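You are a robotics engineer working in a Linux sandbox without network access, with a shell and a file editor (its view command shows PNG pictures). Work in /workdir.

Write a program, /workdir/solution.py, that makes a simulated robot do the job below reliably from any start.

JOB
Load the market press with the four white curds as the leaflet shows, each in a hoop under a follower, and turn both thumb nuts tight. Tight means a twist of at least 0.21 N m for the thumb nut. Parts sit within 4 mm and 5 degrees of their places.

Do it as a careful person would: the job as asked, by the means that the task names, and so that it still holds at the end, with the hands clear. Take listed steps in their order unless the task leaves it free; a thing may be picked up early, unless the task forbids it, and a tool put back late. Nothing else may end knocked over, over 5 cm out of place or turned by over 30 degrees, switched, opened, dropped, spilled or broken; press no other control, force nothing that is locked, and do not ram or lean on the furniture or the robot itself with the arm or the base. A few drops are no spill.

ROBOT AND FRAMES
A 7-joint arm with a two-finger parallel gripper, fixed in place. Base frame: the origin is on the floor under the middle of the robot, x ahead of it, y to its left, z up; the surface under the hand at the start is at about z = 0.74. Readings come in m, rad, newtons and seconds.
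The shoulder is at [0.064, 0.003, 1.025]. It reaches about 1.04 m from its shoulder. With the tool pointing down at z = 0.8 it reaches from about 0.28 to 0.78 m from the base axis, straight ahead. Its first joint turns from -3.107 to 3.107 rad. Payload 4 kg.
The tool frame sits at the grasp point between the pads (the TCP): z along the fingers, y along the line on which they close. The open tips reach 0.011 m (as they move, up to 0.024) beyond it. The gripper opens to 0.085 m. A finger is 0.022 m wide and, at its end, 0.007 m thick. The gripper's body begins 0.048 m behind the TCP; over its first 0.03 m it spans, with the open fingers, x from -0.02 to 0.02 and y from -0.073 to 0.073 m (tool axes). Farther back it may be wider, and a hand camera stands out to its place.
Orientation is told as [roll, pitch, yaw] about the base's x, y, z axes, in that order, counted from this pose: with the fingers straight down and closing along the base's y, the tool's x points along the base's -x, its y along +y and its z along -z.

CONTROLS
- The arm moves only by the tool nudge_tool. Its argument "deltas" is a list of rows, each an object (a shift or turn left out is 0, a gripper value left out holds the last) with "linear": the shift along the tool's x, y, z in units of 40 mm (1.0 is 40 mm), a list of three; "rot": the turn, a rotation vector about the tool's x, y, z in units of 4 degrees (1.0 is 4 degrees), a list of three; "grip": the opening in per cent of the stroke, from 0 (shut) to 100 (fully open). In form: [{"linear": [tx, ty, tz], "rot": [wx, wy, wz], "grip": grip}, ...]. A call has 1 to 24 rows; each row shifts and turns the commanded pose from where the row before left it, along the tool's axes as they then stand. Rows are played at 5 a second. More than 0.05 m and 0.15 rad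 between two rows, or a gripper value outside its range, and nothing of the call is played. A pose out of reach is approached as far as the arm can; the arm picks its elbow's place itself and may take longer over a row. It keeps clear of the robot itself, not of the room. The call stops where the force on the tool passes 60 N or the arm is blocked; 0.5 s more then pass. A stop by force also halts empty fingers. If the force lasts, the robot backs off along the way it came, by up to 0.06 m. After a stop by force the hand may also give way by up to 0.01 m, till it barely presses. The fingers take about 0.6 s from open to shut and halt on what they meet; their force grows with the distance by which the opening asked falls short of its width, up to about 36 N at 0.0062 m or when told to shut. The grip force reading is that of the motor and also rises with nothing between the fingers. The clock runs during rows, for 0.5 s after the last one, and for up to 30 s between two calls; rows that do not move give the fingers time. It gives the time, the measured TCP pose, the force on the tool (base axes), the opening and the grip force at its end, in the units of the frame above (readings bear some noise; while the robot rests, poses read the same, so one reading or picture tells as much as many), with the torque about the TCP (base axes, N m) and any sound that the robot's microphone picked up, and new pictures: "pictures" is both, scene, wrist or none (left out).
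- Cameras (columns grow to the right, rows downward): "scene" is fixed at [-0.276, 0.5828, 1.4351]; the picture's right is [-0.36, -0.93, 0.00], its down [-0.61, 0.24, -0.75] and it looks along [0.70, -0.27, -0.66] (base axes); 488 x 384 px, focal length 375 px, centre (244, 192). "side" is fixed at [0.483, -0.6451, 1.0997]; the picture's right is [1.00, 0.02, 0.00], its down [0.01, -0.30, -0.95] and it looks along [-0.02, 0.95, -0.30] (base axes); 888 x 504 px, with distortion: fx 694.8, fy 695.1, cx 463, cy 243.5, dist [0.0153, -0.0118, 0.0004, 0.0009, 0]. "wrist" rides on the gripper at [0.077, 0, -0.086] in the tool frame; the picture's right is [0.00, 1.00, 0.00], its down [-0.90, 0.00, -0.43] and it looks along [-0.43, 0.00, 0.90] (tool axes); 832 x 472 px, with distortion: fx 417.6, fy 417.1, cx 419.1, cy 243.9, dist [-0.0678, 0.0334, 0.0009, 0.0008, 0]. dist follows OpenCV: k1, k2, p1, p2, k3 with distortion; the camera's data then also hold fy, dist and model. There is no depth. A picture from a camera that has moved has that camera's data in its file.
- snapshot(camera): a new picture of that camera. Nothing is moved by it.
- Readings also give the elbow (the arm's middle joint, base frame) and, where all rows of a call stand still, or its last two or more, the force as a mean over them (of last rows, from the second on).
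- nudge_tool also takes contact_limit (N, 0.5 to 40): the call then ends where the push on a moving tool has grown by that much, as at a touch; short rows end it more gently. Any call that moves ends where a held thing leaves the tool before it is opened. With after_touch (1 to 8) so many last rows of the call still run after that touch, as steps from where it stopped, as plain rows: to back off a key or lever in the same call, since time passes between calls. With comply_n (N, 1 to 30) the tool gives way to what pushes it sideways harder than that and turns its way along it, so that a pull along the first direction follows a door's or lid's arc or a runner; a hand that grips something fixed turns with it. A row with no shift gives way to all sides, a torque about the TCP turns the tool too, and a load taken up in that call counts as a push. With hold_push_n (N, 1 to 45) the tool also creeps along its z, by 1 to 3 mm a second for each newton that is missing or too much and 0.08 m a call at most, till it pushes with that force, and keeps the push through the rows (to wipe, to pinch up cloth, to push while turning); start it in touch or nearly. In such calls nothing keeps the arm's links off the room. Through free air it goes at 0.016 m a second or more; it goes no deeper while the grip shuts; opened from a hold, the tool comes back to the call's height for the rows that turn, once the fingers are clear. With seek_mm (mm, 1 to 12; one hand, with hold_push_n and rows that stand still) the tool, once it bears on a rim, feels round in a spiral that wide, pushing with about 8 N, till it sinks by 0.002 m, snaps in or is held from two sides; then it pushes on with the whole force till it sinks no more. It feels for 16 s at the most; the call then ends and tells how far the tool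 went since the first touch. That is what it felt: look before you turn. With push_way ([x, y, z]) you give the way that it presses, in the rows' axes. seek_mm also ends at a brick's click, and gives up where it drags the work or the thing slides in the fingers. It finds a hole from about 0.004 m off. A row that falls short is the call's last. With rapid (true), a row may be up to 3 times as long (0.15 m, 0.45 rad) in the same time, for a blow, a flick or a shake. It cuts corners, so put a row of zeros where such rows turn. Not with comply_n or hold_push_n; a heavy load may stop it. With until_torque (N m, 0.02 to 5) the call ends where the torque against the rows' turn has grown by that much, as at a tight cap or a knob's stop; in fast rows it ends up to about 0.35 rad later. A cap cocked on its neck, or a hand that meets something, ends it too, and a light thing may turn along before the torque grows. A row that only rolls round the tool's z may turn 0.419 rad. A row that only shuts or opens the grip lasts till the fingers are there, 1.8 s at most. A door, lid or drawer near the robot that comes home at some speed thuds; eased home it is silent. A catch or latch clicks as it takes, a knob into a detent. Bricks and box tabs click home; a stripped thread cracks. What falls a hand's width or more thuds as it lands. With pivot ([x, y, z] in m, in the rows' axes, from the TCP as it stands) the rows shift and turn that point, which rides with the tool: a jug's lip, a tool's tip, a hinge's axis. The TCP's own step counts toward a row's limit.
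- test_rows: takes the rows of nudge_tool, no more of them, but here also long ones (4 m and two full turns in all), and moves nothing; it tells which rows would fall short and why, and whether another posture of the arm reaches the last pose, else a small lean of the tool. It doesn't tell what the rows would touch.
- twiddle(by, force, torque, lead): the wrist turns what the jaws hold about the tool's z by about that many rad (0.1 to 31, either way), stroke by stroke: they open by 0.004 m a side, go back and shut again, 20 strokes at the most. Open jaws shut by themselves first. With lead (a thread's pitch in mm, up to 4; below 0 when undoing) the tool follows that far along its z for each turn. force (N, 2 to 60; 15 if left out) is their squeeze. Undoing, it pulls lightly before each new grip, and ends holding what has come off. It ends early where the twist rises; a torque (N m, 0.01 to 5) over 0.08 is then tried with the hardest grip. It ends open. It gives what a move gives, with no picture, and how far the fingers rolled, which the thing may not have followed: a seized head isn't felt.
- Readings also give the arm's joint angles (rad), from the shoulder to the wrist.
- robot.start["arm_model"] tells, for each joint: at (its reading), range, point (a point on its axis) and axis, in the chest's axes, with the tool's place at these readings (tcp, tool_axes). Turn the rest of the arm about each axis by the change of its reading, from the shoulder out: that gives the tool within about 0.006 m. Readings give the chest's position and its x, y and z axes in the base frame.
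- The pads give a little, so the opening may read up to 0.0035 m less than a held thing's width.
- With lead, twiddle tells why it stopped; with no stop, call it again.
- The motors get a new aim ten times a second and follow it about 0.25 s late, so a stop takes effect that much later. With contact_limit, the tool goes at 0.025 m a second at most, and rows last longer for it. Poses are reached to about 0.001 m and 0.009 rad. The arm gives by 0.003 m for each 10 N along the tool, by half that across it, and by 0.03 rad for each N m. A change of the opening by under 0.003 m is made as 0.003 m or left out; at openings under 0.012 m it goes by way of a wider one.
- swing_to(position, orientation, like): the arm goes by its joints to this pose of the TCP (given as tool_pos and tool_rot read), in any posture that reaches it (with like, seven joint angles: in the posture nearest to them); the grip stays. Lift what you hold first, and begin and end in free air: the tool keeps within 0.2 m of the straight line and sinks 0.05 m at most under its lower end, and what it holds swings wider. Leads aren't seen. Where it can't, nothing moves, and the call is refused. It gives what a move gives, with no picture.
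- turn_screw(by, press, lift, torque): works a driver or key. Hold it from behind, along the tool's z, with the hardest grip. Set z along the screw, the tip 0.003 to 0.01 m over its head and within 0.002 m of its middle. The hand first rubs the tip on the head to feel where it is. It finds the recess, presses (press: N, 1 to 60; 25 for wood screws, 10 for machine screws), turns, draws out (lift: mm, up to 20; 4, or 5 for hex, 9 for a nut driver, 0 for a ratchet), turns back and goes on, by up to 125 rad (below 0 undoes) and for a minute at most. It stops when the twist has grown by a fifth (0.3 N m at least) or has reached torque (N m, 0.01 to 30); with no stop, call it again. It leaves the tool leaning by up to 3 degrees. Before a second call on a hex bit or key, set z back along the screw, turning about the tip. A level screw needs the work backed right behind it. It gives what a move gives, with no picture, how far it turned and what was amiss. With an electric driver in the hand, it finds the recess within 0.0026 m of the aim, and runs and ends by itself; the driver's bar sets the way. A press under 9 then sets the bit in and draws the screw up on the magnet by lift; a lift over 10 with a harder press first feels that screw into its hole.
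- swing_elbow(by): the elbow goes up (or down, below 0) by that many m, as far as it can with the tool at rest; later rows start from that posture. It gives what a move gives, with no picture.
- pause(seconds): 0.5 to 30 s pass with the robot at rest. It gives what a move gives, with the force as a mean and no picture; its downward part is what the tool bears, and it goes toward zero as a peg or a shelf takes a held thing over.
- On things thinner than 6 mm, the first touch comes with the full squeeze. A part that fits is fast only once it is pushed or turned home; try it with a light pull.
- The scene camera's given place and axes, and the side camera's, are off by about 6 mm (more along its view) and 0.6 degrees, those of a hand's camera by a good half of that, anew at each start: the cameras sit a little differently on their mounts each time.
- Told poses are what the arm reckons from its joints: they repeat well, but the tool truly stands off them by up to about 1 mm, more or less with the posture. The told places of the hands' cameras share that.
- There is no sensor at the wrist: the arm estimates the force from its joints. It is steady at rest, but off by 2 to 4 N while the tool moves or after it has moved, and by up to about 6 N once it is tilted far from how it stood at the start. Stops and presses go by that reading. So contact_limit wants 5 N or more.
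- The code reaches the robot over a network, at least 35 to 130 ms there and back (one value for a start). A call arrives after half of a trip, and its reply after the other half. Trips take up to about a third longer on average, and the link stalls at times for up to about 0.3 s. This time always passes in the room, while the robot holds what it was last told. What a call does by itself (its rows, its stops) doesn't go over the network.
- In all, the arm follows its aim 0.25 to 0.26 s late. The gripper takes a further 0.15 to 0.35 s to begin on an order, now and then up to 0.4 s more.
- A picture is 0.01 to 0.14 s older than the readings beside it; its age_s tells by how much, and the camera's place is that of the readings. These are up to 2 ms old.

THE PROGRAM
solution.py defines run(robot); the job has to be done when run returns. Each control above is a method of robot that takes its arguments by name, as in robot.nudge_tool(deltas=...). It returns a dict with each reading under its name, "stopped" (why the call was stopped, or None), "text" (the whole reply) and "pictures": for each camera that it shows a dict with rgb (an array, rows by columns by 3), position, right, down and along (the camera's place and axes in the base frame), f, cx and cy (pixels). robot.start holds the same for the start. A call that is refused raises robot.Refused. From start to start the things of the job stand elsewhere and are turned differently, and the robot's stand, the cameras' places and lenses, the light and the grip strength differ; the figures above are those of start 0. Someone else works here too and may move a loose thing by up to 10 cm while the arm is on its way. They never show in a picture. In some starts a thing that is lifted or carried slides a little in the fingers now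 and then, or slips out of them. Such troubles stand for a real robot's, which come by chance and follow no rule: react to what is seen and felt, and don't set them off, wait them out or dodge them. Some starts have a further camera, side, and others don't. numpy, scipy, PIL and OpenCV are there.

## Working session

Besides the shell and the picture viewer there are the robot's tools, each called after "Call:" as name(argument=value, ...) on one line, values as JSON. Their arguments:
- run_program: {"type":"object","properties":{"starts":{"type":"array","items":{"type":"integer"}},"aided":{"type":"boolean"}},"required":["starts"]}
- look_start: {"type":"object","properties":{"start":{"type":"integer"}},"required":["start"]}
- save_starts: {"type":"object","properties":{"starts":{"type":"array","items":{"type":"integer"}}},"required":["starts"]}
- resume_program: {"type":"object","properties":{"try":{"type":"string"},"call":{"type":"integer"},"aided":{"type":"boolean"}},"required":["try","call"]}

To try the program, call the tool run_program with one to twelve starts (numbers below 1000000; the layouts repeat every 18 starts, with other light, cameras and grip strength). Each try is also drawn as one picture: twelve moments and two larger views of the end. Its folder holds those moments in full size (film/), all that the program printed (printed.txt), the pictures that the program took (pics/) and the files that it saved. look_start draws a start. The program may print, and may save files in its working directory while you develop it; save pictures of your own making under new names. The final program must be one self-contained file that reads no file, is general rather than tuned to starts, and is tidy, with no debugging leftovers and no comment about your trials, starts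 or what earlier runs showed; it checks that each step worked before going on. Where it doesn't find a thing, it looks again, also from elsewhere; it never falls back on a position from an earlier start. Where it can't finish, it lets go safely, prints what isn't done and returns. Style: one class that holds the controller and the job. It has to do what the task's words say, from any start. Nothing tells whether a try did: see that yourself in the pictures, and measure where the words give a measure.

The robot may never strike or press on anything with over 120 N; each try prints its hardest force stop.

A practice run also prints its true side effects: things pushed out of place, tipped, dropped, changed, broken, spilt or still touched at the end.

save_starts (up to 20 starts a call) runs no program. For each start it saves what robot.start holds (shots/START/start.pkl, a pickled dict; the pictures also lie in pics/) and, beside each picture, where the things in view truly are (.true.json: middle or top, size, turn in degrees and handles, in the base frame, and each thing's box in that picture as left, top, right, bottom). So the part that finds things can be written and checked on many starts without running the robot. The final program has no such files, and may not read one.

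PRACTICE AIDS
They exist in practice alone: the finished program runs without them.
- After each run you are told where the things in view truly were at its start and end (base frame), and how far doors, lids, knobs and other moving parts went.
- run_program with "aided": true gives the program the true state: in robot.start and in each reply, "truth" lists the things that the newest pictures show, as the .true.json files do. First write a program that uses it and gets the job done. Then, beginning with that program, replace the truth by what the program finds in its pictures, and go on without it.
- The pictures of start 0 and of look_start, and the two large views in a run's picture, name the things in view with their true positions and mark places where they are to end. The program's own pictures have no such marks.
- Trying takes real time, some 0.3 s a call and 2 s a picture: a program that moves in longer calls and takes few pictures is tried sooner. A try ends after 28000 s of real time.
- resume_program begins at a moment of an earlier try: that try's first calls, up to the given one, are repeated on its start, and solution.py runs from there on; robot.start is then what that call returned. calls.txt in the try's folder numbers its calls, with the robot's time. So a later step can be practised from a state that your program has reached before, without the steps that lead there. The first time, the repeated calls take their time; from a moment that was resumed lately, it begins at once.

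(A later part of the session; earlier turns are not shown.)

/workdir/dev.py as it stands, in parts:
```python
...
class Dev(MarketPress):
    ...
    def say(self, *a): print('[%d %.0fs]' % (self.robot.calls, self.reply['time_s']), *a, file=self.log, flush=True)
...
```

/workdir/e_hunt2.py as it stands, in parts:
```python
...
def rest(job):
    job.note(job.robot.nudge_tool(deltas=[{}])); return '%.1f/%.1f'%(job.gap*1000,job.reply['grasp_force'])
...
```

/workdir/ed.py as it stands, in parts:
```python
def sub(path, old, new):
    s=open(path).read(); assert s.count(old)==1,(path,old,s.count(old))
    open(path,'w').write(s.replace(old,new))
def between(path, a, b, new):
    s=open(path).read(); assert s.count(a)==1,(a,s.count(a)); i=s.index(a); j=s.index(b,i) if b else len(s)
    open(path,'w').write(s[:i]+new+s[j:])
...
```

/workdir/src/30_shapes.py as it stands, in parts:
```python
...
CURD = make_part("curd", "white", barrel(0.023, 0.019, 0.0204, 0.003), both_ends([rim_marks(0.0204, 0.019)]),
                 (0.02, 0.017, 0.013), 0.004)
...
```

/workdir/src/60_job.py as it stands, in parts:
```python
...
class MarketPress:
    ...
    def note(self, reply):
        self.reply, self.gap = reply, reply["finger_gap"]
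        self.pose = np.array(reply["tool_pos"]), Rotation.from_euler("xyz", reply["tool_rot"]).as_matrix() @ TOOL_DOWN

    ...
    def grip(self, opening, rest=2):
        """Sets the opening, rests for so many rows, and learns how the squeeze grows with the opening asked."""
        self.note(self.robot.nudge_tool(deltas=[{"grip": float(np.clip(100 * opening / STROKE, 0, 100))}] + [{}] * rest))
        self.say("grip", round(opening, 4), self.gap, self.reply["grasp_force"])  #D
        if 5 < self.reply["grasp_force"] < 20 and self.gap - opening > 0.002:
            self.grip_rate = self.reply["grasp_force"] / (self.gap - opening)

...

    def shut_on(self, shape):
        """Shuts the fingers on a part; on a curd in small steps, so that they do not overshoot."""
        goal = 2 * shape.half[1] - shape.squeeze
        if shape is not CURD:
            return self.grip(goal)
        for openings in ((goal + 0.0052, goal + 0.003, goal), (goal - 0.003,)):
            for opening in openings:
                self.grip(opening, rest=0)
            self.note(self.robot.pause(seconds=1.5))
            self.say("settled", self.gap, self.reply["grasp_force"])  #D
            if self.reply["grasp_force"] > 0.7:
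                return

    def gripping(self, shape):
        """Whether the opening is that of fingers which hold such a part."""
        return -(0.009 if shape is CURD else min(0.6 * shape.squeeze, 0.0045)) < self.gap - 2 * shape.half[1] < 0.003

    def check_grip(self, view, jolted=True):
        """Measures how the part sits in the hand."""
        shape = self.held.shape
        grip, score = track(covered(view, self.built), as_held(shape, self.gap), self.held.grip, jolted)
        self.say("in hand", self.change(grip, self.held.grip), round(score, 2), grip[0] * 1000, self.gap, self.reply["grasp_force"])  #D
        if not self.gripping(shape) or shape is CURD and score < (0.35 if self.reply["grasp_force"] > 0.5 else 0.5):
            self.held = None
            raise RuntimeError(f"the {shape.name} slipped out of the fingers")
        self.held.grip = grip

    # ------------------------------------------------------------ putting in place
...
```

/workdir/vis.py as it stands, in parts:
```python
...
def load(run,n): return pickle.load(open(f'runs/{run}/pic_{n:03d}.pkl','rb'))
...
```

Call:
run_program(starts=[35,36,38,9,30,37,39,52])

```text
start 35: the program ran to its end; ended at 608 s after 553 calls; force stops 0; side effects: none; picture: runs/025_start35/film.png
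truly, at the start (base frame, m): press stand middle [0.468, 0.406, 0.85], turned -92.0 degrees; drain plank middle [0.689, 0.191, 0.76], turned 45.0 degrees; cheese hoop middle [0.256, 0.822, 0.777], turned -84.0 degrees; white curd middle [0.587, 0.251, 0.769], turned 43.0 degrees; wooden follower middle [0.366, 0.662, 0.765], turned -54.0 degrees; cheese hoop middle [0.191, 0.736, 0.777], turned -42.0 degrees; white curd middle [0.568, 0.082, 0.765], turned -126.0 degrees; wooden follower middle [0.321, 0.617, 0.765], turned -42.0 degrees; drain plank middle [0.777, 0.12, 0.76], turned -119.0 degrees; cheese hoop middle [0.314, 0.74, 0.777], turned -42.0 degrees; white curd middle [0.649, 0.287, 0.769], turned -45.0 degrees; wooden follower middle [0.263, 0.554, 0.765], turned -42.0 degrees; cheese hoop middle [0.256, 0.677, 0.777], turned -42.0 degrees; white curd middle [0.51, 0.174, 0.769], turned 88.0 degrees; wooden follower middle [0.198, 0.613, 0.765], turned -42.0 degrees; pressing bar middle [0.149, 0.56, 0.76], turned -42.0 degrees
truly, at the end (base frame, m): press stand middle [0.468, 0.406, 0.85], turned -92.0 degrees; drain plank middle [0.69, 0.191, 0.76], turned 45.0 degrees; cheese hoop middle [0.256, 0.822, 0.777], turned -84.0 degrees; white curd middle [0.587, 0.251, 0.769], turned 43.0 degrees; wooden follower middle [0.366, 0.662, 0.765], turned -54.0 degrees; cheese hoop middle [0.191, 0.736, 0.777], turned -42.0 degrees; white curd middle [0.567, 0.081, 0.765], turned -125.0 degrees; wooden follower middle [0.321, 0.617, 0.765], turned -42.0 degrees; drain plank middle [0.777, 0.12, 0.76], turned -119.0 degrees; cheese hoop middle [0.314, 0.74, 0.777], turned -42.0 degrees; white curd middle [0.649, 0.287, 0.769], turned -45.0 degrees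; wooden follower middle [0.263, 0.554, 0.765], turned -42.0 degrees; cheese hoop middle [0.256, 0.677, 0.777], turned -42.0 degrees; white curd middle [0.514, 0.173, 0.769], turned 91.0 degrees; wooden follower middle [0.198, 0.613, 0.765], turned -42.0 degrees; pressing bar middle [0.149, 0.56, 0.76], turned -42.0 degrees

start 36: the program ran to its end; ended at 598 s after 540 calls; force stops 0; side effects: none; picture: runs/025_start36/film.png
truly, at the start (base frame, m): press stand middle [0.432, 0.246, 0.85], turned 142.0 degrees; drain plank middle [0.684, 0.037, 0.76], turned 45.0 degrees; cheese hoop middle [0.245, 0.637, 0.777], turned -50.0 degrees; white curd middle [0.546, -0.007, 0.769], turned -132.0 degrees; wooden follower middle [0.37, 0.47, 0.765], turned 17.0 degrees; cheese hoop middle [0.169, 0.567, 0.777], turned -47.0 degrees; white curd middle [0.52, 0.055, 0.769], turned 143.0 degrees; wooden follower middle [0.289, 0.439, 0.765], turned -47.0 degrees; drain plank middle [0.745, -0.024, 0.76], turned 45.0 degrees; cheese hoop middle [0.347, 0.583, 0.774], turned 95.0 degrees; white curd middle [0.628, 0.098, 0.769], turned -101.0 degrees; wooden follower middle [0.242, 0.369, 0.765], turned -132.0 degrees; cheese hoop middle [0.214, 0.501, 0.777], turned -120.0 degrees; white curd middle [0.645, 0.217, 0.765], turned -20.0 degrees; wooden follower middle [0.166, 0.444, 0.765], turned -47.0 degrees; pressing bar middle [0.113, 0.395, 0.76], turned -47.0 degrees
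truly, at the end (base frame, m): press stand middle [0.432, 0.246, 0.85], turned 142.0 degrees; drain plank middle [0.684, 0.037, 0.76], turned 45.0 degrees; cheese hoop middle [0.245, 0.637, 0.777], turned -50.0 degrees; white curd middle [0.547, -0.007, 0.769], turned -131.0 degrees; wooden follower middle [0.37, 0.47, 0.765], turned 17.0 degrees; cheese hoop middle [0.169, 0.567, 0.777], turned -47.0 degrees; white curd middle [0.521, 0.055, 0.769], turned 143.0 degrees; wooden follower middle [0.289, 0.439, 0.765], turned -47.0 degrees; drain plank middle [0.745, -0.024, 0.76], turned 45.0 degrees; cheese hoop middle [0.347, 0.583, 0.774], turned 95.0 degrees; white curd middle [0.629, 0.098, 0.769], turned -100.0 degrees; wooden follower middle [0.242, 0.369, 0.765], turned -132.0 degrees; cheese hoop middle [0.214, 0.501, 0.777], turned -120.0 degrees; white curd middle [0.644, 0.218, 0.765], turned -20.0 degrees; wooden follower middle [0.166, 0.444, 0.765], turned -47.0 degrees; pressing bar middle [0.113, 0.395, 0.76], turned -47.0 degrees

start 38: the program ran to its end; ended at 576 s after 533 calls; force stops 0; side effects: none; picture: runs/025_start38/film.png
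truly, at the start (base frame, m): press stand middle [0.493, -0.011, 0.85], turned -26.0 degrees; drain plank middle [0.443, -0.339, 0.76], turned 1.0 degrees; cheese hoop middle [0.581, 0.386, 0.777], turned 117.0 degrees; white curd middle [0.324, -0.245, 0.769], turned -89.0 degrees; wooden follower middle [0.607, 0.165, 0.762], turned -83.0 degrees; cheese hoop middle [0.488, 0.354, 0.777], turned -96.0 degrees; white curd middle [0.402, -0.243, 0.769], turned -89.0 degrees; wooden follower middle [0.525, 0.167, 0.765], turned -79.0 degrees; drain plank middle [0.446, -0.426, 0.76], turned 1.0 degrees; cheese hoop middle [0.565, 0.258, 0.777], turned -96.0 degrees; white curd middle [0.474, -0.265, 0.769], turned -49.0 degrees; wooden follower middle [0.386, 0.187, 0.765], turned -96.0 degrees; cheese hoop middle [0.48, 0.267, 0.777], turned -96.0 degrees; white curd middle [0.587, -0.22, 0.769], turned -33.0 degrees; wooden follower middle [0.378, 0.262, 0.765], turned 100.0 degrees; pressing bar middle [0.322, 0.282, 0.76], turned -96.0 degrees
truly, at the end (base frame, m): press stand middle [0.493, -0.011, 0.85], turned -26.0 degrees; drain plank middle [0.443, -0.339, 0.76], turned 1.0 degrees; cheese hoop middle [0.581, 0.386, 0.777], turned 117.0 degrees; white curd middle [0.324, -0.245, 0.769], turned -89.0 degrees; wooden follower middle [0.607, 0.165, 0.762], turned -83.0 degrees; cheese hoop middle [0.488, 0.354, 0.777], turned -96.0 degrees; white curd middle [0.402, -0.243, 0.769], turned -89.0 degrees; wooden follower middle [0.525, 0.167, 0.765], turned -79.0 degrees; drain plank middle [0.446, -0.426, 0.76], turned 1.0 degrees; cheese hoop middle [0.565, 0.258, 0.777], turned -96.0 degrees; white curd middle [0.474, -0.265, 0.769], turned -49.0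 degrees; wooden follower middle [0.386, 0.187, 0.765], turned -96.0 degrees; cheese hoop middle [0.48, 0.267, 0.777], turned -96.0 degrees; white curd middle [0.587, -0.221, 0.769], turned -32.0 degrees; wooden follower middle [0.378, 0.262, 0.765], turned 100.0 degrees; pressing bar middle [0.322, 0.282, 0.76], turned -96.0 degrees

start 9: the program ran to its end; ended at 665 s after 615 calls; force stops 0; side effects: none; picture: runs/025_start9/film.png
truly, at the start (base frame, m): press stand middle [0.536, -0.034, 0.85], turned 85.0 degrees; drain plank middle [0.452, -0.361, 0.76], turned 5.0 degrees; cheese hoop middle [0.598, 0.425, 0.777], turned 163.0 degrees; white curd middle [0.309, -0.274, 0.769], turned -118.0 degrees; wooden follower middle [0.583, 0.168, 0.765], turned 105.0 degrees; cheese hoop middle [0.499, 0.384, 0.777], turned -89.0 degrees; white curd middle [0.405, -0.267, 0.769], turned -85.0 degrees; wooden follower middle [0.501, 0.208, 0.765], turned -89.0 degrees; drain plank middle [0.533, -0.481, 0.759], turned -10.0 degrees; cheese hoop middle [0.586, 0.297, 0.777], turned -89.0 degrees; white curd middle [0.489, -0.234, 0.769], turned 108.0 degrees; wooden follower middle [0.415, 0.207, 0.765], turned -89.0 degrees; cheese hoop middle [0.5, 0.296, 0.777], turned -89.0 degrees; white curd middle [0.591, -0.241, 0.769], turned -94.0 degrees; wooden follower middle [0.414, 0.295, 0.765], turned -89.0 degrees; pressing bar middle [0.322, 0.228, 0.759], turned 102.0 degrees
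truly, at the end (base frame, m): press stand middle [0.536, -0.034, 0.85], turned 85.0 degrees; drain plank middle [0.452, -0.361, 0.76], turned 5.0 degrees; cheese hoop middle [0.598, 0.425, 0.777], turned 163.0 degrees; white curd middle [0.311, -0.276, 0.769], turned -127.0 degrees; wooden follower middle [0.583, 0.168, 0.765], turned 105.0 degrees; cheese hoop middle [0.499, 0.384, 0.777], turned -89.0 degrees; white curd middle [0.405, -0.267, 0.769], turned -85.0 degrees; wooden follower middle [0.501, 0.208, 0.765], turned -89.0 degrees; drain plank middle [0.533, -0.482, 0.759], turned -11.0 degrees; cheese hoop middle [0.586, 0.297, 0.777], turned -89.0 degrees; white curd middle [0.489, -0.234, 0.769], turned 108.0 degrees; wooden follower middle [0.415, 0.207, 0.765], turned -89.0 degrees; cheese hoop middle [0.5, 0.296, 0.777], turned -89.0 degrees; white curd middle [0.591, -0.241, 0.769], turned -94.0 degrees; wooden follower middle [0.414, 0.295, 0.765], turned -89.0 degrees; pressing bar middle [0.322, 0.228, 0.759], turned 102.0 degrees

start 30: the program ran to its end; ended at 326 s after 241 calls; force stops 0; side effects: none; picture: runs/025_start30/film.png
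truly, at the start (base frame, m): press stand middle [0.526, -0.137, 0.85], turned 61.0 degrees; drain plank middle [0.452, -0.462, 0.76], turned -3.0 degrees; cheese hoop middle [0.562, 0.265, 0.777], turned -91.0 degrees; white curd middle [0.354, -0.319, 0.769], turned -82.0 degrees; wooden follower middle [0.528, 0.09, 0.765], turned -91.0 degrees; cheese hoop middle [0.476, 0.267, 0.777], turned -91.0 degrees; white curd middle [0.388, -0.388, 0.769], turned 169.0 degrees; wooden follower middle [0.455, 0.099, 0.765], turned -122.0 degrees; drain plank middle [0.496, -0.539, 0.76], turned -3.0 degrees; cheese hoop middle [0.59, 0.174, 0.777], turned 128.0 degrees; white curd middle [0.502, -0.353, 0.769], turned 156.0 degrees; wooden follower middle [0.387, 0.092, 0.765], turned -91.0 degrees; cheese hoop middle [0.474, 0.179, 0.777], turned -91.0 degrees; white curd middle [0.574, -0.371, 0.769], turned -93.0 degrees; wooden follower middle [0.388, 0.18, 0.765], turned -91.0 degrees; pressing bar middle [0.316, 0.181, 0.76], turned -91.0 degrees
truly, at the end (base frame, m): press stand middle [0.526, -0.137, 0.85], turned 61.0 degrees; drain plank middle [0.452, -0.462, 0.76], turned -3.0 degrees; cheese hoop middle [0.562, 0.265, 0.777], turned -91.0 degrees; white curd middle [0.354, -0.32, 0.769], turned -85.0 degrees; wooden follower middle [0.528, 0.09, 0.765], turned -91.0 degrees; cheese hoop middle [0.476, 0.267, 0.777], turned -91.0 degrees; white curd middle [0.388, -0.388, 0.769], turned 167.0 degrees; wooden follower middle [0.455, 0.099, 0.765], turned -122.0 degrees; drain plank middle [0.496, -0.539, 0.76], turned -3.0 degrees; cheese hoop middle [0.59, 0.174, 0.777], turned 128.0 degrees; white curd middle [0.502, -0.353, 0.769], turned 155.0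 degrees; wooden follower middle [0.387, 0.092, 0.765], turned -91.0 degrees; cheese hoop middle [0.474, 0.179, 0.777], turned -91.0 degrees; white curd middle [0.574, -0.371, 0.769], turned -94.0 degrees; wooden follower middle [0.388, 0.18, 0.765], turned -91.0 degrees; pressing bar middle [0.316, 0.181, 0.76], turned -91.0 degrees

start 37: the program ran to its end; ended at 565 s after 512 calls; force stops 0; side effects: none; picture: runs/025_start37/film.png
truly, at the start (base frame, m): press stand middle [0.43, 0.305, 0.85], turned -130.0 degrees; drain plank middle [0.67, 0.041, 0.76], turned 37.0 degrees; cheese hoop middle [0.22, 0.674, 0.773], turned -82.0 degrees; white curd middle [0.617, -0.082, 0.769], turned 36.0 degrees; wooden follower middle [0.396, 0.539, 0.765], turned 89.0 degrees; cheese hoop middle [0.191, 0.549, 0.777], turned -38.0 degrees; white curd middle [0.58, 0.095, 0.769], turned -53.0 degrees; wooden follower middle [0.329, 0.44, 0.765], turned -38.0 degrees; drain plank middle [0.789, 0.026, 0.76], turned -138.0 degrees; cheese hoop middle [0.335, 0.589, 0.777], turned -132.0 degrees; white curd middle [0.642, 0.142, 0.769], turned -53.0 degrees; wooden follower middle [0.281, 0.356, 0.765], turned 65.0 degrees; cheese hoop middle [0.088, 0.513, 0.773], turned -144.0 degrees; white curd middle [0.508, 0.073, 0.769], turned 146.0 degrees; wooden follower middle [0.206, 0.427, 0.765], turned -38.0 degrees; pressing bar middle [0.161, 0.371, 0.76], turned -38.0 degrees
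truly, at the end (base frame, m): press stand middle [0.43, 0.305, 0.85], turned -130.0 degrees; drain plank middle [0.67, 0.041, 0.76], turned 37.0 degrees; cheese hoop middle [0.22, 0.674, 0.773], turned -82.0 degrees; white curd middle [0.617, -0.082, 0.769], turned 36.0 degrees; wooden follower middle [0.396, 0.539, 0.765], turned 89.0 degrees; cheese hoop middle [0.191, 0.549, 0.777], turned -38.0 degrees; white curd middle [0.581, 0.094, 0.769], turned -46.0 degrees; wooden follower middle [0.329, 0.44, 0.765], turned -38.0 degrees; drain plank middle [0.789, 0.026, 0.76], turned -138.0 degrees; cheese hoop middle [0.335, 0.589, 0.777], turned -132.0 degrees; white curd middle [0.642, 0.142, 0.769], turned -53.0 degrees; wooden follower middle [0.281, 0.356, 0.765], turned 65.0 degrees; cheese hoop middle [0.088, 0.513, 0.773], turned -144.0 degrees; white curd middle [0.508, 0.073, 0.769], turned 146.0 degrees; wooden follower middle [0.206, 0.427, 0.765], turned -38.0 degrees; pressing bar middle [0.161, 0.371, 0.76], turned -38.0 degrees

start 39: the program ran to its end; ended at 569 s after 486 calls; force stops 0; side effects: none; picture: runs/025_start39/film.png
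truly, at the start (base frame, m): press stand middle [0.461, -0.074, 0.85], turned -61.0 degrees; drain plank middle [0.544, -0.401, 0.76], turned -176.0 degrees; cheese hoop middle [0.519, 0.349, 0.777], turned -147.0 degrees; white curd middle [0.313, -0.277, 0.769], turned -26.0 degrees; wooden follower middle [0.57, 0.127, 0.762], turned 40.0 degrees; cheese hoop middle [0.434, 0.323, 0.777], turned -90.0 degrees; white curd middle [0.297, -0.401, 0.769], turned 143.0 degrees; wooden follower middle [0.255, 0.376, 0.761], turned -169.0 degrees; drain plank middle [0.426, -0.483, 0.76], turned 5.0 degrees; cheese hoop middle [0.572, 0.242, 0.774], turned 78.0 degrees; white curd middle [0.402, -0.306, 0.769], turned 8.0 degrees; wooden follower middle [0.367, 0.139, 0.765], turned 156.0 degrees; cheese hoop middle [0.434, 0.235, 0.777], turned -90.0 degrees; white curd middle [0.573, -0.304, 0.766], turned -27.0 degrees; wooden follower middle [0.348, 0.235, 0.765], turned -90.0 degrees; pressing bar middle [0.251, 0.174, 0.758], turned 100.0 degrees
truly, at the end (base frame, m): press stand middle [0.461, -0.074, 0.85], turned -61.0 degrees; drain plank middle [0.544, -0.401, 0.76], turned -175.0 degrees; cheese hoop middle [0.519, 0.349, 0.777], turned -147.0 degrees; white curd middle [0.313, -0.277, 0.769], turned -25.0 degrees; wooden follower middle [0.57, 0.127, 0.762], turned 40.0 degrees; cheese hoop middle [0.434, 0.323, 0.777], turned -90.0 degrees; white curd middle [0.296, -0.402, 0.769], turned 144.0 degrees; wooden follower middle [0.255, 0.376, 0.761], turned -169.0 degrees; drain plank middle [0.426, -0.483, 0.76], turned 5.0 degrees; cheese hoop middle [0.572, 0.242, 0.774], turned 78.0 degrees; white curd middle [0.403, -0.306, 0.769], turned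 8.0 degrees; wooden follower middle [0.367, 0.139, 0.765], turned 156.0 degrees; cheese hoop middle [0.434, 0.235, 0.777], turned -90.0 degrees; white curd middle [0.575, -0.305, 0.765], turned -30.0 degrees; wooden follower middle [0.348, 0.235, 0.765], turned -90.0 degrees; pressing bar middle [0.251, 0.174, 0.758], turned 100.0 degrees

start 52: the program ran to its end; ended at 656 s after 581 calls; force stops 0; side effects: none; picture: runs/025_start52/film.png
truly, at the start (base frame, m): press stand middle [0.367, -0.066, 0.85], turned 113.0 degrees; drain plank middle [0.392, -0.412, 0.76], turned 175.0 degrees; cheese hoop middle [0.546, 0.382, 0.772], turned 151.0 degrees; white curd middle [0.223, -0.279, 0.763], turned -96.0 degrees; wooden follower middle [0.547, 0.12, 0.765], turned 123.0 degrees; cheese hoop middle [0.424, 0.325, 0.777], turned -87.0 degrees; white curd middle [0.359, -0.271, 0.769], turned 152.0 degrees; wooden follower middle [0.434, 0.147, 0.765], turned -90.0 degrees; drain plank middle [0.41, -0.494, 0.76], turned 0.0 degrees; cheese hoop middle [0.547, 0.243, 0.777], turned -120.0 degrees; white curd middle [0.449, -0.31, 0.769], turned -90.0 degrees; wooden follower middle [0.348, 0.147, 0.765], turned -90.0 degrees; cheese hoop middle [0.434, 0.235, 0.777], turned -90.0 degrees; white curd middle [0.572, -0.282, 0.766], turned 128.0 degrees; wooden follower middle [0.348, 0.235, 0.765], turned -90.0 degrees; pressing bar middle [0.276, 0.235, 0.76], turned -90.0 degrees
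truly, at the end (base frame, m): press stand middle [0.367, -0.066, 0.85], turned 113.0 degrees; drain plank middle [0.392, -0.412, 0.76], turned 175.0 degrees; cheese hoop middle [0.546, 0.382, 0.772], turned 151.0 degrees; white curd middle [0.223, -0.279, 0.763], turned -96.0 degrees; wooden follower middle [0.547, 0.12, 0.765], turned 123.0 degrees; cheese hoop middle [0.424, 0.325, 0.777], turned -87.0 degrees; white curd middle [0.359, -0.271, 0.769], turned 152.0 degrees; wooden follower middle [0.434, 0.147, 0.765], turned -90.0 degrees; drain plank middle [0.41, -0.494, 0.76], turned 0.0 degrees; cheese hoop middle [0.547, 0.243, 0.777], turned -120.0 degrees; white curd middle [0.449, -0.311, 0.769], turned -94.0 degrees; wooden follower middle [0.348, 0.147, 0.765], turned -90.0 degrees; cheese hoop middle [0.434, 0.235, 0.777], turned -90.0 degrees; white curd middle [0.573, -0.282, 0.765], turned 128.0 degrees; wooden follower middle [0.348, 0.235, 0.765], turned -90.0 degrees; pressing bar middle [0.276, 0.235, 0.76], turned -90.0 degrees
```

```bash
cd /workdir && cat > hs2.py <<'E'
import sys,glob,re,numpy as np,matplotlib
E
python3 - <<'E'
import glob,re,numpy as np,cv2
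rows=[]
for d in sorted(glob.glob('runs/025*')):
    st=int(d.split('start')[1])
    for l in open(d+'/log.txt'):
        if 'RESULT' not in l: continue
        w=l.split()[5:]; prev=None; pa=None
        for k,x in enumerate(w):
            if x[0]=='[': continue
            a,r=x.split(':'); parts=r.split('>'); g,f,du=map(float,parts[0].split('/')); rest=[tuple(map(float,p.split('/'))) for p in parts[1:]]
            if prev is not None:
                hunt=(du>1.55 and True) or any(abs(q[0]-g)>0.9 for q in rest) or f>5
                rows.append((st,k,prev,float(a),g,f,du,hunt,rest[-1][0] if rest else g,pa))
            prev=rest[-1][0] if rest else g; pa=float(a)
R=np.array(rows,float); np.save('hunt.npy',R)
print(len(R),R[:,7].sum())
d=R[:,2]-R[:,3]
moved=abs(R[:,8]-R[:,2])>0.7
print('by asked change')
for lo,hi in ((1.7,2.0),(2.0,2.3),(2.3,2.6),(2.6,3.0),(3.0,3.5),(3.5,4.3)):
    out=''
    for alo,ahi in ((41.2,42),(42,42.7),(42.7,43.4),(43.4,44.1),(44.1,45),(45,48)):
        m=(d>=lo)&(d<hi)&(R[:,3]>=alo)&(R[:,3]<ahi)&(moved|(R[:,7]>0))
        out+='  %3d/%-3d'%(R[m,7].sum(),m.sum())
    m=(d>=lo)&(d<hi); print(lo,hi,out,' left out %d/%d'%((~moved[m]).sum(),m.sum()))
for st in np.unique(R[:,0]):
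    m=(R[:,0]==st)&(R[:,3]<44.1)&moved; print(int(st),int(R[m,7].sum()),m.sum())
print('hunts')
for r in R[R[:,7]>0]: print(int(r[0]),int(r[1]),'from %.1f ask %.1f (d %.1f) -> %.1f/%.1f/%.1f end %.1f prevask %.1f'%(r[2],r[3],r[2]-r[3],r[4],r[5],r[6],r[8],r[9]))
E
```

```text
1231 80.0
by asked change
1.7 2.0    10/19     9/30     3/22     3/14     1/20     0/21   left out 156/282
2.0 2.3     7/36    11/43    10/43     1/47     1/57     0/156  left out 205/587
2.3 2.6     2/6      3/12     2/21     0/15     0/18     0/35   left out 6/113
2.6 3.0     2/12     2/21     1/13     0/14     0/18     0/31   left out 0/109
3.0 3.5     2/10     3/13     1/12     1/7      0/16     0/13   left out 0/71
3.5 4.3     1/7      0/11     3/16     0/9      1/14     0/12   left out 0/69
9 33 75
30 4 17
35 15 63
36 7 53
37 1 59
38 3 69
39 7 53
52 7 64
hunts
30 2 from 45.2 ask 42.9 (d 2.3) -> 43.6/0.0/1.6 end 43.6 prevask 45.5
30 2 from 44.5 ask 41.8 (d 2.7) -> 43.2/0.1/1.9 end 39.6 prevask 44.8
30 3 from 44.5 ask 42.4 (d 2.1) -> 49.1/2.3/1.5 end 42.4 prevask 44.2
30 2 from 44.5 ask 42.1 (d 2.4) -> 42.8/0.3/1.7 end 42.8 prevask 44.2
35 2 from 45.1 ask 42.9 (d 2.2) -> 44.0/1.0/1.7 end 44.0 prevask 46.0
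35 3 from 46.1 ask 43.3 (d 2.8) -> 43.2/0.4/1.8 end 43.5 prevask 46.4
35 2 from 46.1 ask 42.9 (d 3.2) -> 43.5/0.6/1.7 end 43.5 prevask 45.6
35 2 from 45.1 ask 43.2 (d 1.9) -> 52.8/0.0/1.8 end 43.5 prevask 45.6
35 1 from 46.7 ask 43.0 (d 3.7) -> 38.1/9.6/1.3 end 44.0 prevask 46.4
35 3 from 43.5 ask 41.6 (d 1.9) -> 51.2/0.0/1.9 end 42.4 prevask 44.0
35 3 from 43.5 ask 41.7 (d 1.8) -> 42.9/1.0/2.1 end 42.4 prevask 43.9
35 2 from 45.6 ask 42.5 (d 3.1) -> 42.9/0.8/1.8 end 43.2 prevask 45.1
35 2 from 45.1 ask 41.7 (d 3.4) -> 42.4/1.5/1.6 end 42.4 prevask 45.3
35 2 from 44.0 ask 41.5 (d 2.5) -> 42.9/1.0/1.7 end 42.4 prevask 44.1
35 2 from 44.8 ask 42.0 (d 2.8) -> 47.2/2.4/1.5 end 42.9 prevask 45.0
35 1 from 47.2 ask 43.1 (d 4.1) -> 43.5/1.2/2.0 end 43.2 prevask 47.0
35 1 from 48.0 ask 44.1 (d 3.9) -> 46.1/0.1/1.4 end 44.8 prevask 48.0
35 2 from 44.0 ask 42.1 (d 1.9) -> 43.2/2.5/1.8 end 42.9 prevask 44.1
35 2 from 44.5 ask 42.6 (d 1.9) -> 42.9/0.4/1.7 end 43.2 prevask 44.5
35 2 from 45.1 ask 42.0 (d 3.1) -> 42.9/1.1/2.0 end 42.9 prevask 44.7
36 2 from 45.1 ask 42.8 (d 2.3) -> 44.4/0.0/1.8 end 42.0 prevask 45.5
36 2 from 45.1 ask 42.4 (d 2.7) -> 37.2/10.7/1.3 end 44.4 prevask 45.2
36 2 from 45.1 ask 42.1 (d 3.0) -> 50.8/0.1/1.3 end 42.4 prevask 45.0
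36 2 from 45.1 ask 41.6 (d 3.5) -> 36.7/11.5/1.3 end 42.4 prevask 45.4
36 2 from 44.4 ask 42.2 (d 2.2) -> 43.2/0.1/1.7 end 42.8 prevask 45.4
36 2 from 43.9 ask 41.7 (d 2.2) -> 43.2/0.0/1.7 end 41.3 prevask 44.6
36 2 from 44.9 ask 42.9 (d 2.0) -> 43.7/0.9/1.8 end 43.2 prevask 45.2
37 3 from 45.2 ask 43.0 (d 2.2) -> 40.8/2.7/1.4 end 43.5 prevask 43.1
38 2 from 44.5 ask 42.7 (d 1.8) -> 43.2/0.9/1.7 end 42.8 prevask 45.0
38 2 from 44.8 ask 41.7 (d 3.1) -> 42.8/0.8/2.1 end 42.5 prevask 44.2
38 3 from 43.6 ask 41.5 (d 2.1) -> 41.2/1.5/1.6 end 41.2 prevask 43.9
39 2 from 44.4 ask 42.5 (d 1.9) -> 44.4/5.7/1.5 end 42.8 prevask 44.7
39 2 from 44.0 ask 42.0 (d 2.0) -> 42.4/0.9/1.7 end 42.0 prevask 44.4
39 3 from 43.2 ask 41.3 (d 1.9) -> 42.0/0.5/1.9 end 41.6 prevask 43.6
39 2 from 44.4 ask 42.6 (d 1.8) -> 42.8/0.7/1.6 end 42.8 prevask 45.0
39 2 from 44.4 ask 41.9 (d 2.5) -> 42.8/0.6/1.7 end 42.8 prevask 44.1
39 3 from 44.0 ask 41.4 (d 2.6) -> 42.4/0.8/1.7 end 42.4 prevask 43.8
39 2 from 44.4 ask 42.4 (d 2.0) -> 43.2/0.2/1.7 end 42.8 prevask 44.9
52 3 from 43.3 ask 41.5 (d 1.8) -> 50.5/2.2/1.6 end 42.2 prevask 43.7
52 2 from 44.1 ask 42.3 (d 1.8) -> 42.9/0.0/1.8 end 43.3 prevask 44.5
52 2 from 44.1 ask 42.1 (d 2.0) -> 52.1/0.0/1.7 end 42.2 prevask 44.6
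52 2 from 44.1 ask 42.2 (d 1.9) -> 52.4/0.1/1.6 end 41.4 prevask 44.6
52 4 from 43.3 ask 41.5 (d 1.8) -> 42.2/2.1/1.7 end 41.4 prevask 43.8
52 3 from 43.3 ask 41.5 (d 1.8) -> 41.4/1.5/1.7 end 41.4 prevask 42.8
52 2 from 44.1 ask 42.1 (d 2.0) -> 52.1/0.1/1.9 end 42.9 prevask 44.2
9 2 from 46.5 ask 44.3 (d 2.2) -> 53.1/0.0/1.3 end 44.4 prevask 44.7
9 2 from 44.4 ask 42.2 (d 2.2) -> 43.9/16.6/1.8 end 43.2 prevask 44.8
9 2 from 44.4 ask 42.3 (d 2.1) -> 43.7/1.4/1.8 end 43.2 prevask 44.1
9 2 from 44.4 ask 42.6 (d 1.8) -> 52.0/0.1/1.5 end 42.8 prevask 44.9
9 2 from 45.3 ask 43.2 (d 2.1) -> 46.7/0.1/1.7 end 43.9 prevask 45.5
9 2 from 46.0 ask 44.1 (d 1.9) -> 44.4/1.0/1.6 end 44.4 prevask 47.0
9 2 from 44.4 ask 42.6 (d 1.8) -> 43.2/1.0/1.7 end 43.2 prevask 45.2
9 3 from 43.7 ask 41.6 (d 2.1) -> 42.3/1.1/1.2 end 42.8 prevask 43.0
9 2 from 45.3 ask 43.0 (d 2.3) -> 42.1/16.1/1.4 end 40.7 prevask 45.4
9 2 from 44.9 ask 42.9 (d 2.0) -> 37.5/7.1/1.8 end 43.7 prevask 45.3
9 2 from 45.5 ask 43.6 (d 1.9) -> 38.0/7.0/1.8 end 43.9 prevask 46.0
9 2 from 44.9 ask 42.5 (d 2.4) -> 42.8/0.7/1.7 end 42.8 prevask 44.7
9 2 from 45.3 ask 43.1 (d 2.2) -> 38.9/9.7/1.5 end 43.7 prevask 45.4
9 2 from 45.5 ask 43.6 (d 1.9) -> 43.9/0.0/2.0 end 43.9 prevask 46.0
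9 4 from 43.7 ask 41.9 (d 1.8) -> 43.7/2.4/1.6 end 42.8 prevask 44.2
9 2 from 43.9 ask 41.7 (d 2.2) -> 42.3/0.3/1.6 end 42.3 prevask 44.2
9 3 from 44.4 ask 42.4 (d 2.0) -> 37.3/7.8/1.7 end 43.2 prevask 43.6
9 2 from 44.4 ask 42.0 (d 2.4) -> 42.3/1.2/1.6 end 42.3 prevask 44.7
9 2 from 45.5 ask 43.3 (d 2.2) -> 44.4/0.1/1.8 end 43.7 prevask 46.4
9 2 from 44.9 ask 43.0 (d 1.9) -> 45.3/0.0/1.4 end 43.7 prevask 45.0
9 2 from 44.4 ask 42.4 (d 2.0) -> 52.0/0.3/1.9 end 43.2 prevask 44.5
9 3 from 43.7 ask 41.8 (d 1.9) -> 51.3/0.0/2.0 end 42.3 prevask 44.1
9 2 from 44.4 ask 42.5 (d 1.9) -> 43.2/0.1/1.9 end 43.2 prevask 44.8
9 2 from 43.7 ask 41.9 (d 1.8) -> 49.9/0.1/1.8 end 42.8 prevask 43.8
9 2 from 43.9 ask 41.8 (d 2.1) -> 42.3/1.0/2.3 end 42.3 prevask 44.5
9 2 from 45.3 ask 43.5 (d 1.8) -> 52.9/0.4/1.8 end 44.4 prevask 45.8
9 2 from 45.5 ask 43.5 (d 2.0) -> 39.1/8.0/1.3 end 44.4 prevask 46.2
9 2 from 45.3 ask 43.2 (d 2.1) -> 37.5/8.0/1.3 end 44.4 prevask 46.1
9 1 from 47.1 ask 43.7 (d 3.4) -> 39.6/8.4/1.3 end 44.4 prevask 46.9
9 2 from 43.9 ask 41.8 (d 2.1) -> 42.3/1.5/1.9 end 42.1 prevask 44.3
9 3 from 43.7 ask 41.7 (d 2.0) -> 48.3/2.6/1.2 end 42.1 prevask 42.5
9 3 from 44.4 ask 42.4 (d 2.0) -> 42.8/1.5/1.7 end 42.8 prevask 44.8
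9 2 from 45.3 ask 43.3 (d 2.0) -> 53.6/0.0/1.7 end 43.7 prevask 45.4
9 2 from 43.7 ask 41.8 (d 1.9) -> 42.3/0.0/1.9 end 42.3 prevask 43.9
9 1 from 46.5 ask 42.9 (d 3.6) -> 41.6/3.8/1.2 end 43.2 prevask 46.7
```

```bash
cd /workdir && python3 - <<'E'
import numpy as np
R=np.load('hunt.npy'); d=R[:,2]-R[:,3]; moved=(abs(R[:,8]-R[:,2])>0.7)|(R[:,7]>0)
print('rows: from; cols: d')
for lo,hi in ((43,43.8),(43.8,44.6),(44.6,45.3),(45.3,45.9),(45.9,46.4),(46.4,46.9),(46.9,47.5),(47.5,50)):
    out=''
    for a,b in ((1.7,2.3),(2.3,2.7),(2.7,3.1),(3.1,3.6),(3.6,4.3)):
        m=(R[:,2]>=lo)&(R[:,2]<hi)&(d>=a)&(d<b)&moved; ok=m&(R[:,7]==0)
        out+='  %2d/%-3d %s'%(R[m,7].sum(),m.sum(),'%.1f+-%.1f %.1fN'%(R[ok,8].mean(),R[ok,8].std(),R[ok,5].mean()) if ok.sum() else ' '*14)
    print(lo,out)
ok=(R[:,7]==0)
for g in np.arange(41,47,0.5):
    m=ok&(R[:,4]>=g)&(R[:,4]<g+0.5)
    if m.sum(): print(g,m.sum(),'%.2f+-%.2f'%(R[m,5].mean(),R[m,5].std()))
E
for r in "022_start39 11" "023_start36 3" "023_start38 4" "023_start35 11" "023_start35 4"; do set -- $r; echo == $r; awk -v s=$2 '/==== step/{on=($5==s)} on&&/in hand|shut|miss|placed/' runs/$1/log.txt | cut -c1-150; done
```

```text
rows: from; cols: d
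43   13/36  41.3+-0.2 2.0N   0/0                    0/0                    0/0                    0/0                 
43.8   25/91  41.9+-0.5 1.7N   5/18  41.5+-0.5 1.8N   1/9   41.4+-0.5 1.8N   0/0                    0/0                 
44.6    6/57  42.6+-0.3 1.3N   3/21  42.4+-0.3 1.2N   4/23  42.0+-0.6 1.7N   3/8   41.4+-0.4 1.7N   0/1   42.0+-0.0 1.4N
45.3   10/42  43.1+-0.4 1.0N   0/9   43.0+-0.2 1.3N   0/11  43.0+-0.3 1.1N   1/6   41.8+-0.5 1.6N   0/6   42.2+-0.4 1.7N
45.9    1/39  43.5+-0.3 0.9N   0/15  43.6+-0.3 1.0N   1/9   42.8+-0.6 1.5N   1/5   43.0+-0.5 1.4N   0/8   42.3+-0.6 1.5N
46.4    1/62  44.0+-0.3 0.8N   0/19  44.1+-0.2 0.8N   0/15  44.0+-0.3 0.8N   0/4   43.0+-0.3 1.4N   2/8   43.0+-0.5 1.1N
46.9    0/41  44.5+-0.2 0.7N   0/9   44.5+-0.2 0.5N   0/8   44.4+-0.2 0.8N   1/4   43.9+-0.8 0.8N   1/10  43.5+-0.2 0.9N
47.5    0/140 45.4+-0.4 0.2N   0/45  45.4+-0.5 0.2N   0/33  45.4+-0.5 0.2N   0/24  45.3+-0.6 0.3N   1/28  44.7+-1.0 0.5N
41.0 41 1.87+-0.40
41.5 45 1.74+-0.55
42.0 69 1.63+-0.49
42.5 96 1.25+-0.49
43.0 57 1.03+-0.39
43.5 83 0.90+-0.37
44.0 74 0.78+-0.34
44.5 114 0.47+-0.37
45.0 103 0.17+-0.19
45.5 88 0.15+-0.20
46.0 107 0.11+-0.13
46.5 32 0.04+-0.05
== 022_start39 11
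[514 706s] shut [0.5 0.3 0.5] [ 0.4  0.2 -0.1] 0.91
[517 708s] in hand [-0.   0.1 -0.1] [-0.1  0.1 -0. ] 0.91 [-0.495  0.399 21.306] 0.0424 0.8
[520 714s] in hand [ 0.  -0.  -0.1] [ 0.1  0.2 -0. ] 0.79 [-0.472  0.355 21.163] 0.0424 0.5
[523 716s] in hand [-0.   0.1  0.4] [-0.2  0.4  0. ] 0.86 [-0.516  0.413 21.531] 0.0424 0.9
[526 719s] in hand [ 0.  -0.1 -0. ] [-0.1  0.5  0. ] 0.87 [-0.511  0.355 21.529] 0.0424 0.4
[530 722s] in hand [ 0. -0. -0.] [ 0.1 -0.1 -0. ] 0.69 [-0.506  0.312 21.491] 0.0424 0.1
[530 722s] miss [ 0.379 -0.248  0.253]
[537 730s] placed [-1.8  0.4 -2.5] [1.  3.6 0. ] 1.0
== 023_start36 3
[186 286s] shut [ 0.1 -0.1  0.2] [-0.1 -0.1  0. ] 0.7
[189 288s] in hand [ 0.  0. -0.] [-0.  0.  0.] 0.84 [-0.848 -0.066 20.995] 0.0396 0.3
[196 297s] in hand [ 0.   0.1 -0.1] [ 0.1  0.1 -0. ] 0.77 [-0.848 -0.001 20.876] 0.0396 1.0
[200 302s] in hand [-0.1 -0.   0.5] [ 0.   0.2 -0. ] 0.85 [-0.91  -0.008 21.331] 0.0396 0.9
[203 305s] in hand [ 0. -0.  0.] [-0.   0.2  0. ] 0.85 [-0.909 -0.01  21.334] 0.0396 0.9
[207 308s] in hand [ 0. -0. -0.] [-0.1 -0.   0. ] 0.55 [-0.908 -0.027 21.333] 0.0396 0.4
[207 308s] miss [ 0.107  0.11  -0.106]
[214 316s] placed [-0.5  0.4 -0.8] [-0.7  1.2  0. ] 0.77
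== 023_start38 4
[233 346s] shut [-1.   0.8  0.1] [-0.1 -0.6  0.2] 0.63
[236 347s] in hand [ 1.  -0.4 -1. ] [ 0.2  0.4 -0.1] 0.91 [ 0.941  0.39  19.943] 0.0396 0.6
[243 358s] in hand [ 0.  -0.2 -0.1] [ 0.2 -0.1  0. ] 0.82 [ 0.941  0.237 19.85 ] 0.0396 0.6
[247 364s] in hand [ 0.  -0.1  0. ] [-0.  -0.   0.1] 0.95 [ 0.943  0.162 19.854] 0.0396 0.6
[250 366s] in hand [-0.  -0.1 -0. ] [ 0.2 -0.   0. ] 0.96 [ 0.94   0.096 19.827] 0.0396 1.0
[254 370s] in hand [0.  0.  0.1] [0.  0.1 0. ] 0.65 [ 0.95   0.124 19.9  ] 0.0396 0.7
[254 370s] miss [-0.436  0.543 -0.558]
[261 378s] placed [ 0.5  3.4 -0.5] [ 3.7  0.8 -0. ] 0.84
== 023_start35 11
[567 769s] shut [-0.2  0.6 -1.6] [-0.4  0.3 -0.1] 0.71
[570 772s] in hand [-0.2 -0.4  0.5] [-0.1 -0.1  0.1] 0.73 [-0.324  0.223 19.809] 0.0424 0.6
[576 781s] in hand [-0.  -0.  -0.2] [-0.1 -0.   0. ] 0.75 [-0.324  0.197 19.637] 0.0424 1.4
[580 786s] in hand [ 0. -0. -0.] [-0.2  0.1  0.1] 0.78 [-0.324  0.17  19.594] 0.0424 0.8
[583 788s] in hand [-0.1  0.1  0. ] [0.  1.9 0.1] 0.94 [-0.467  0.256 19.614] 0.0424 1.3
[586 790s] in hand [-0. -0.  0.] [-0.1 -0.   0.1] 0.9 [-0.467  0.231 19.622] 0.0424 0.8
[590 795s] in hand [ 0. -0.  0.] [ 0.1 -0.  -0. ] 0.62 [-0.466  0.185 19.649] 0.0424 0.8
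[590 795s] miss [-0.673  0.694 -0.757]
[597 802s] placed [-1.5  0.1  0. ] [-0.9 -0.2 -0. ] 0.91
== 023_start35 4
[248 371s] shut [1.  0.  0.2] [ 0.4  0.  -0.3] 0.79
[251 373s] in hand [ 0.  0. -0.] [ 0.1  0.1 -0.1] 0.87 [ 0.075  0.052 21.071] 0.0397 0.9
[258 383s] in hand [ 0.   0.1 -0.2] [ 0.1 -0.1 -0.1] 0.78 [ 0.091  0.176 20.909] 0.0397 0.8
[262 388s] in hand [-0.1 -0.   0.4] [-0.2  0.1 -0. ] 0.9 [ 0.035  0.139 21.326] 0.0397 1.1
[265 390s] in hand [ 0. -0. -0.] [ 0.   0.1 -0.1] 0.86 [ 0.041  0.118 21.297] 0.0397 1.5
[269 394s] in hand [ 0.  -0.  -0.1] [ 0.  -0.1 -0. ] 0.53 [ 0.054  0.078 21.2  ] 0.0397 1.2
[269 394s] miss [0.123 0.311 0.094]
[276 402s] placed [-1.9  1.1 -1.6] [-1.   1.5 -0. ] 0.77
```

```bash
cd /workdir && cp -r src src_bak_1100 && cat ed.py && grep -n "squeeze" src/*.py && python3 - <<'E'
from ed import *
between(J,'    def shut_on(self, shape):','    def gripping(self, shape):','''    def shut_on(self, shape):
        """Shuts the fingers on a part. A curd is first just touched, then taken with the least change of the opening."""
        if shape is not CURD:
            return self.grip(2 * shape.half[1] - shape.squeeze)
        self.grip(2 * shape.half[1] + 0.0001)
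        for _ in range(3):
            self.grip(self.gap - shape.squeeze, rest=0)
            if self.mean_squeeze() > 0.5:
                return

    def mean_squeeze(self):
        """The grip force as a mean of several readings, for a soft part is held with hardly more than their noise."""
        forces = []
        for _ in range(7):
            self.note(self.robot.nudge_tool(deltas=[{}]))
            forces.append(self.reply["grasp_force"])
        self.say("settled", self.gap, np.mean(forces[1:]))  #D
        return np.mean(forces[1:])

''')
sub(J,'''        if not self.gripping(shape) or shape is CURD and score < (0.35 if self.reply["grasp_force"] > 0.5 else 0.5):
            self.held = None
            raise RuntimeError(f"the {shape.name} slipped out of the fingers")
        self.held.grip = grip
''','''        if not self.gripping(shape) or shape is CURD and score < 0.6 and self.mean_squeeze() < 0.25:
            self.held = None
            raise RuntimeError(f"the {shape.name} slipped out of the fingers")
        self.held.grip = grip
''')
E
sed -n '/^def track/,/^def [a-z_]*(/p' src/40_fit.py; sed -n '/^def as_held/,/^def [a-z_]*(/p' src/*.py
```

```text
def sub(path, old, new):
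    s=open(path).read(); assert s.count(old)==1,(path,old,s.count(old))
    open(path,'w').write(s.replace(old,new))
def between(path, a, b, new):
    s=open(path).read(); assert s.count(a)==1,(a,s.count(a)); i=s.index(a); j=s.index(b,i) if b else len(s)
    open(path,'w').write(s[:i]+new+s[j:])
H,G,V,S,F,P,J=('src/'+n+'.py' for n in '00_head 10_geom 20_view 30_shapes 40_fit 50_plan 60_job'.split())
src/30_shapes.py:67:def make_part(name, colour, body, edges, depths, squeeze, offsets=None):
src/30_shapes.py:70:    The fingertips go down its sides by one of the depths and shut by squeeze further than its width.
src/30_shapes.py:82:                  is_round=not offsets, depths=depths, squeeze=squeeze, offsets=offsets or (0.0,))
src/60_job.py:55:        """Sets the opening, rests for so many rows, and learns how the squeeze grows with the opening asked."""
src/60_job.py:296:        goal = 2 * shape.half[1] - shape.squeeze
src/60_job.py:309:        return -(0.009 if shape is CURD else min(0.6 * shape.squeeze, 0.0045)) < self.gap - 2 * shape.half[1] < 0.003
def track(view, shape, grip, jolted=True):
    """The pose in the hand of a part that was last seen at grip, and its support.

    One view tells little of a small part's distance. So such a part is taken to have stayed or to have
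    slid straight up or down, unless it may have been jolted and another pose is clearly better.
    """
    last, across = compose(view.tool, grip), view.tool[1][:, 1]
    ahead = unit(np.cross(across, UP))
    axes, wide = np.c_[ahead, across, np.cross(ahead, across)], (30, 20, 12, 8, 5, 3, 3)
    tries = [(0.0, 0.0, 0.0, (5, 3, 3))]
    tries += [(0.04, down, 0.0, (8, 5, 3, 3)) for down in (0.003, 0.006, 0.009, 0.012, -0.003, -0.006)]
    tries += [(0.15, down, pitch, wide) for down in (0.0, 0.006) for pitch in (-0.25, 0, 0.25) if jolted]
    best = None
    for handicap, down, pitch, reaches in tries:
        if best and best.merit > 0.9 - handicap:
            break
        sure = shape.is_round and handicap < 0.1
        slack = (0.00005 if sure else 0.01, 0.001, 0.01, 0.02, 0.02 if sure else 0.3, 0.02)
        pose = fit([view], shape, (last[0] - down * UP, spin(pitch * across) @ last[1]), slack, reaches, axes)
        score = support([view], shape, pose)
        merit = score - handicap * (1 if shape.is_round else 0.3)
        if best is None or merit > best.merit:
            best = Record(merit=merit, score=score, grip=compose(invert(view.tool), pose))
    return best.grip, best.score


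def fit_stand(views, guess):
def as_held(shape, gap):
    """The part's shape between the fingers, where a curd is squashed along its y."""
    scale = np.array([1, min(gap / 0.046, 1) if shape is CURD else 1, 1])
    edges = shape.marks.copy()
    edges[:, 0] *= scale
    return Record(**{**vars(shape), "pieces": [shape.pieces[0] * scale], "marks": edges,
                     "colour": None if shape.is_round else shape.colour})


def twin(shape, pose, like):
```

```bash
cd /workdir && cat runs/023_start33/printed.txt; grep -n -E "MISHAP|==== step" runs/023_start33/log.txt | cut -c1-140; cat lv.py crop.py
```

```text
Trying again: the fingers did not shut on the plank.
Trying again: the fingers did not shut on the plank.
Trying again: the fingers did not shut on the plank.
Trying again: the thumb nut is not between the fingers.
Trying again: the thumb nut is not between the fingers.
Trying again: the thumb nut is not between the fingers.
Trying again: the thumb nut is not between the fingers.
Trying again: the thumb nut is not between the fingers.
Trying again: the thumb nut is not between the fingers.
Trying again: the thumb nut is not between the fingers.
Trying again: the thumb nut is not between the fingers.
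Trying again: the thumb nut is not between the fingers.
Stopped: the thumb nut is not between the fingers. Not done: put in a thumb nut, tighten the thumb nuts.
11:[26 38s] ==== step 0 real 127
48:[73 128s] ==== step 1 real 369
85:[118 189s] ==== step 2 real 557
122:[162 242s] ==== step 3 real 731
162:[209 300s] ==== step 4 real 914
202:[256 357s] ==== step 5 real 1090
239:[300 413s] ==== step 6 real 1263
276:[344 469s] ==== step 7 real 1421
298:[384 545s] MISHAP the fingers did not shut on the plank
310:[402 573s] MISHAP the fingers did not shut on the plank
322:[420 600s] MISHAP the fingers did not shut on the plank
363:[471 667s] ==== step 8 real 1935
400:[516 720s] ==== step 9 real 2091
437:[560 772s] ==== step 10 real 2253
481:[611 833s] ==== step 11 real 2441
521:[658 892s] ==== step 12 real 2618
558:[702 944s] ==== step 13 real 2773
595:[746 994s] ==== step 14 real 2911
632:[792 1053s] ==== step 15 real 3065
669:[836 1119s] ==== step 16 real 3245
679:[850 1155s] MISHAP the thumb nut is not between the fingers
689:[866 1195s] MISHAP the thumb nut is not between the fingers
699:[882 1235s] MISHAP the thumb nut is not between the fingers
713:[902 1283s] MISHAP the thumb nut is not between the fingers
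723:[918 1323s] MISHAP the thumb nut is not between the fingers
737:[938 1372s] MISHAP the thumb nut is not between the fingers
747:[954 1412s] MISHAP the thumb nut is not between the fingers
761:[974 1460s] MISHAP the thumb nut is not between the fingers
771:[990 1502s] MISHAP the thumb nut is not between the fingers
781:[1006 1542s] MISHAP the thumb nut is not between the fingers
"""lv.py RUN firstpic lastpic [exclude-regex] [width]: compact log view"""
import sys,re
a,b=int(sys.argv[2]),int(sys.argv[3]); ex=sys.argv[4] if sys.argv[4:] and sys.argv[4] else '^$'; W=int(sys.argv[5]) if sys.argv[5:] else 150; n=-1; out=''
for l in open(f'runs/{sys.argv[1]}/log.txt'):
    t=re.sub(r'^\[\d+ \d+s\] ','',l.rstrip())
    if t.startswith('pic '):
        n=int(t[4:])
        if a<=n<=b: out+=' p%d'%n
    elif a<=n<=b and not re.search(ex,t) and not t.startswith('  '):
        t=re.sub(r'; the commanded pose[^\[]*',' ',t); t=re.sub(r'\s+',' ',t).replace('[ ','[').replace(' ]',']').replace('the force on the tool changed by as much as was asked','touch'); out+='\n'+t[:W]
print(out)
"""crop.py [cN] [sSIZE] [ov] RUN n:x,y,w ..."""
from tv import *
ims=[]; cols=4; size=380; ov=False
for a in sys.argv[1:]:
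    if a=='ov': ov=True; continue
    if a[0]=='c': cols=int(a[1:]); continue
    if a[0]=='s': size=int(a[1:]); continue
    if '_' in a: run=a; continue
    n,*r=a.split(':'); x,y,w=map(int,r[0].split(',')) if r else (420,280,140)
    v=pic(run,int(n)); items=[]
    if ov:
        nx=pic(run,int(n)+1)
        if v.held: h=nx.held or v.held; items.append((as_held(h.shape,v.gap),compose(v.tool,h.grip)))
        items+=[(t.shape,t.pose) for t in nx.built[-3:]]
    k=size/2/w; im=draw(v,items,k); x,y,w=int(x*k),int(y*k),size//2
    im=np.pad(im,((w,w),(w,w),(0,0)))[y:y+2*w,x:x+2*w].copy(); cv2.putText(im,n,(5,20),0,0.7,(0,255,255),2); ims.append(im)
cv2.imwrite('v/a.png',grid(ims,cols))
```

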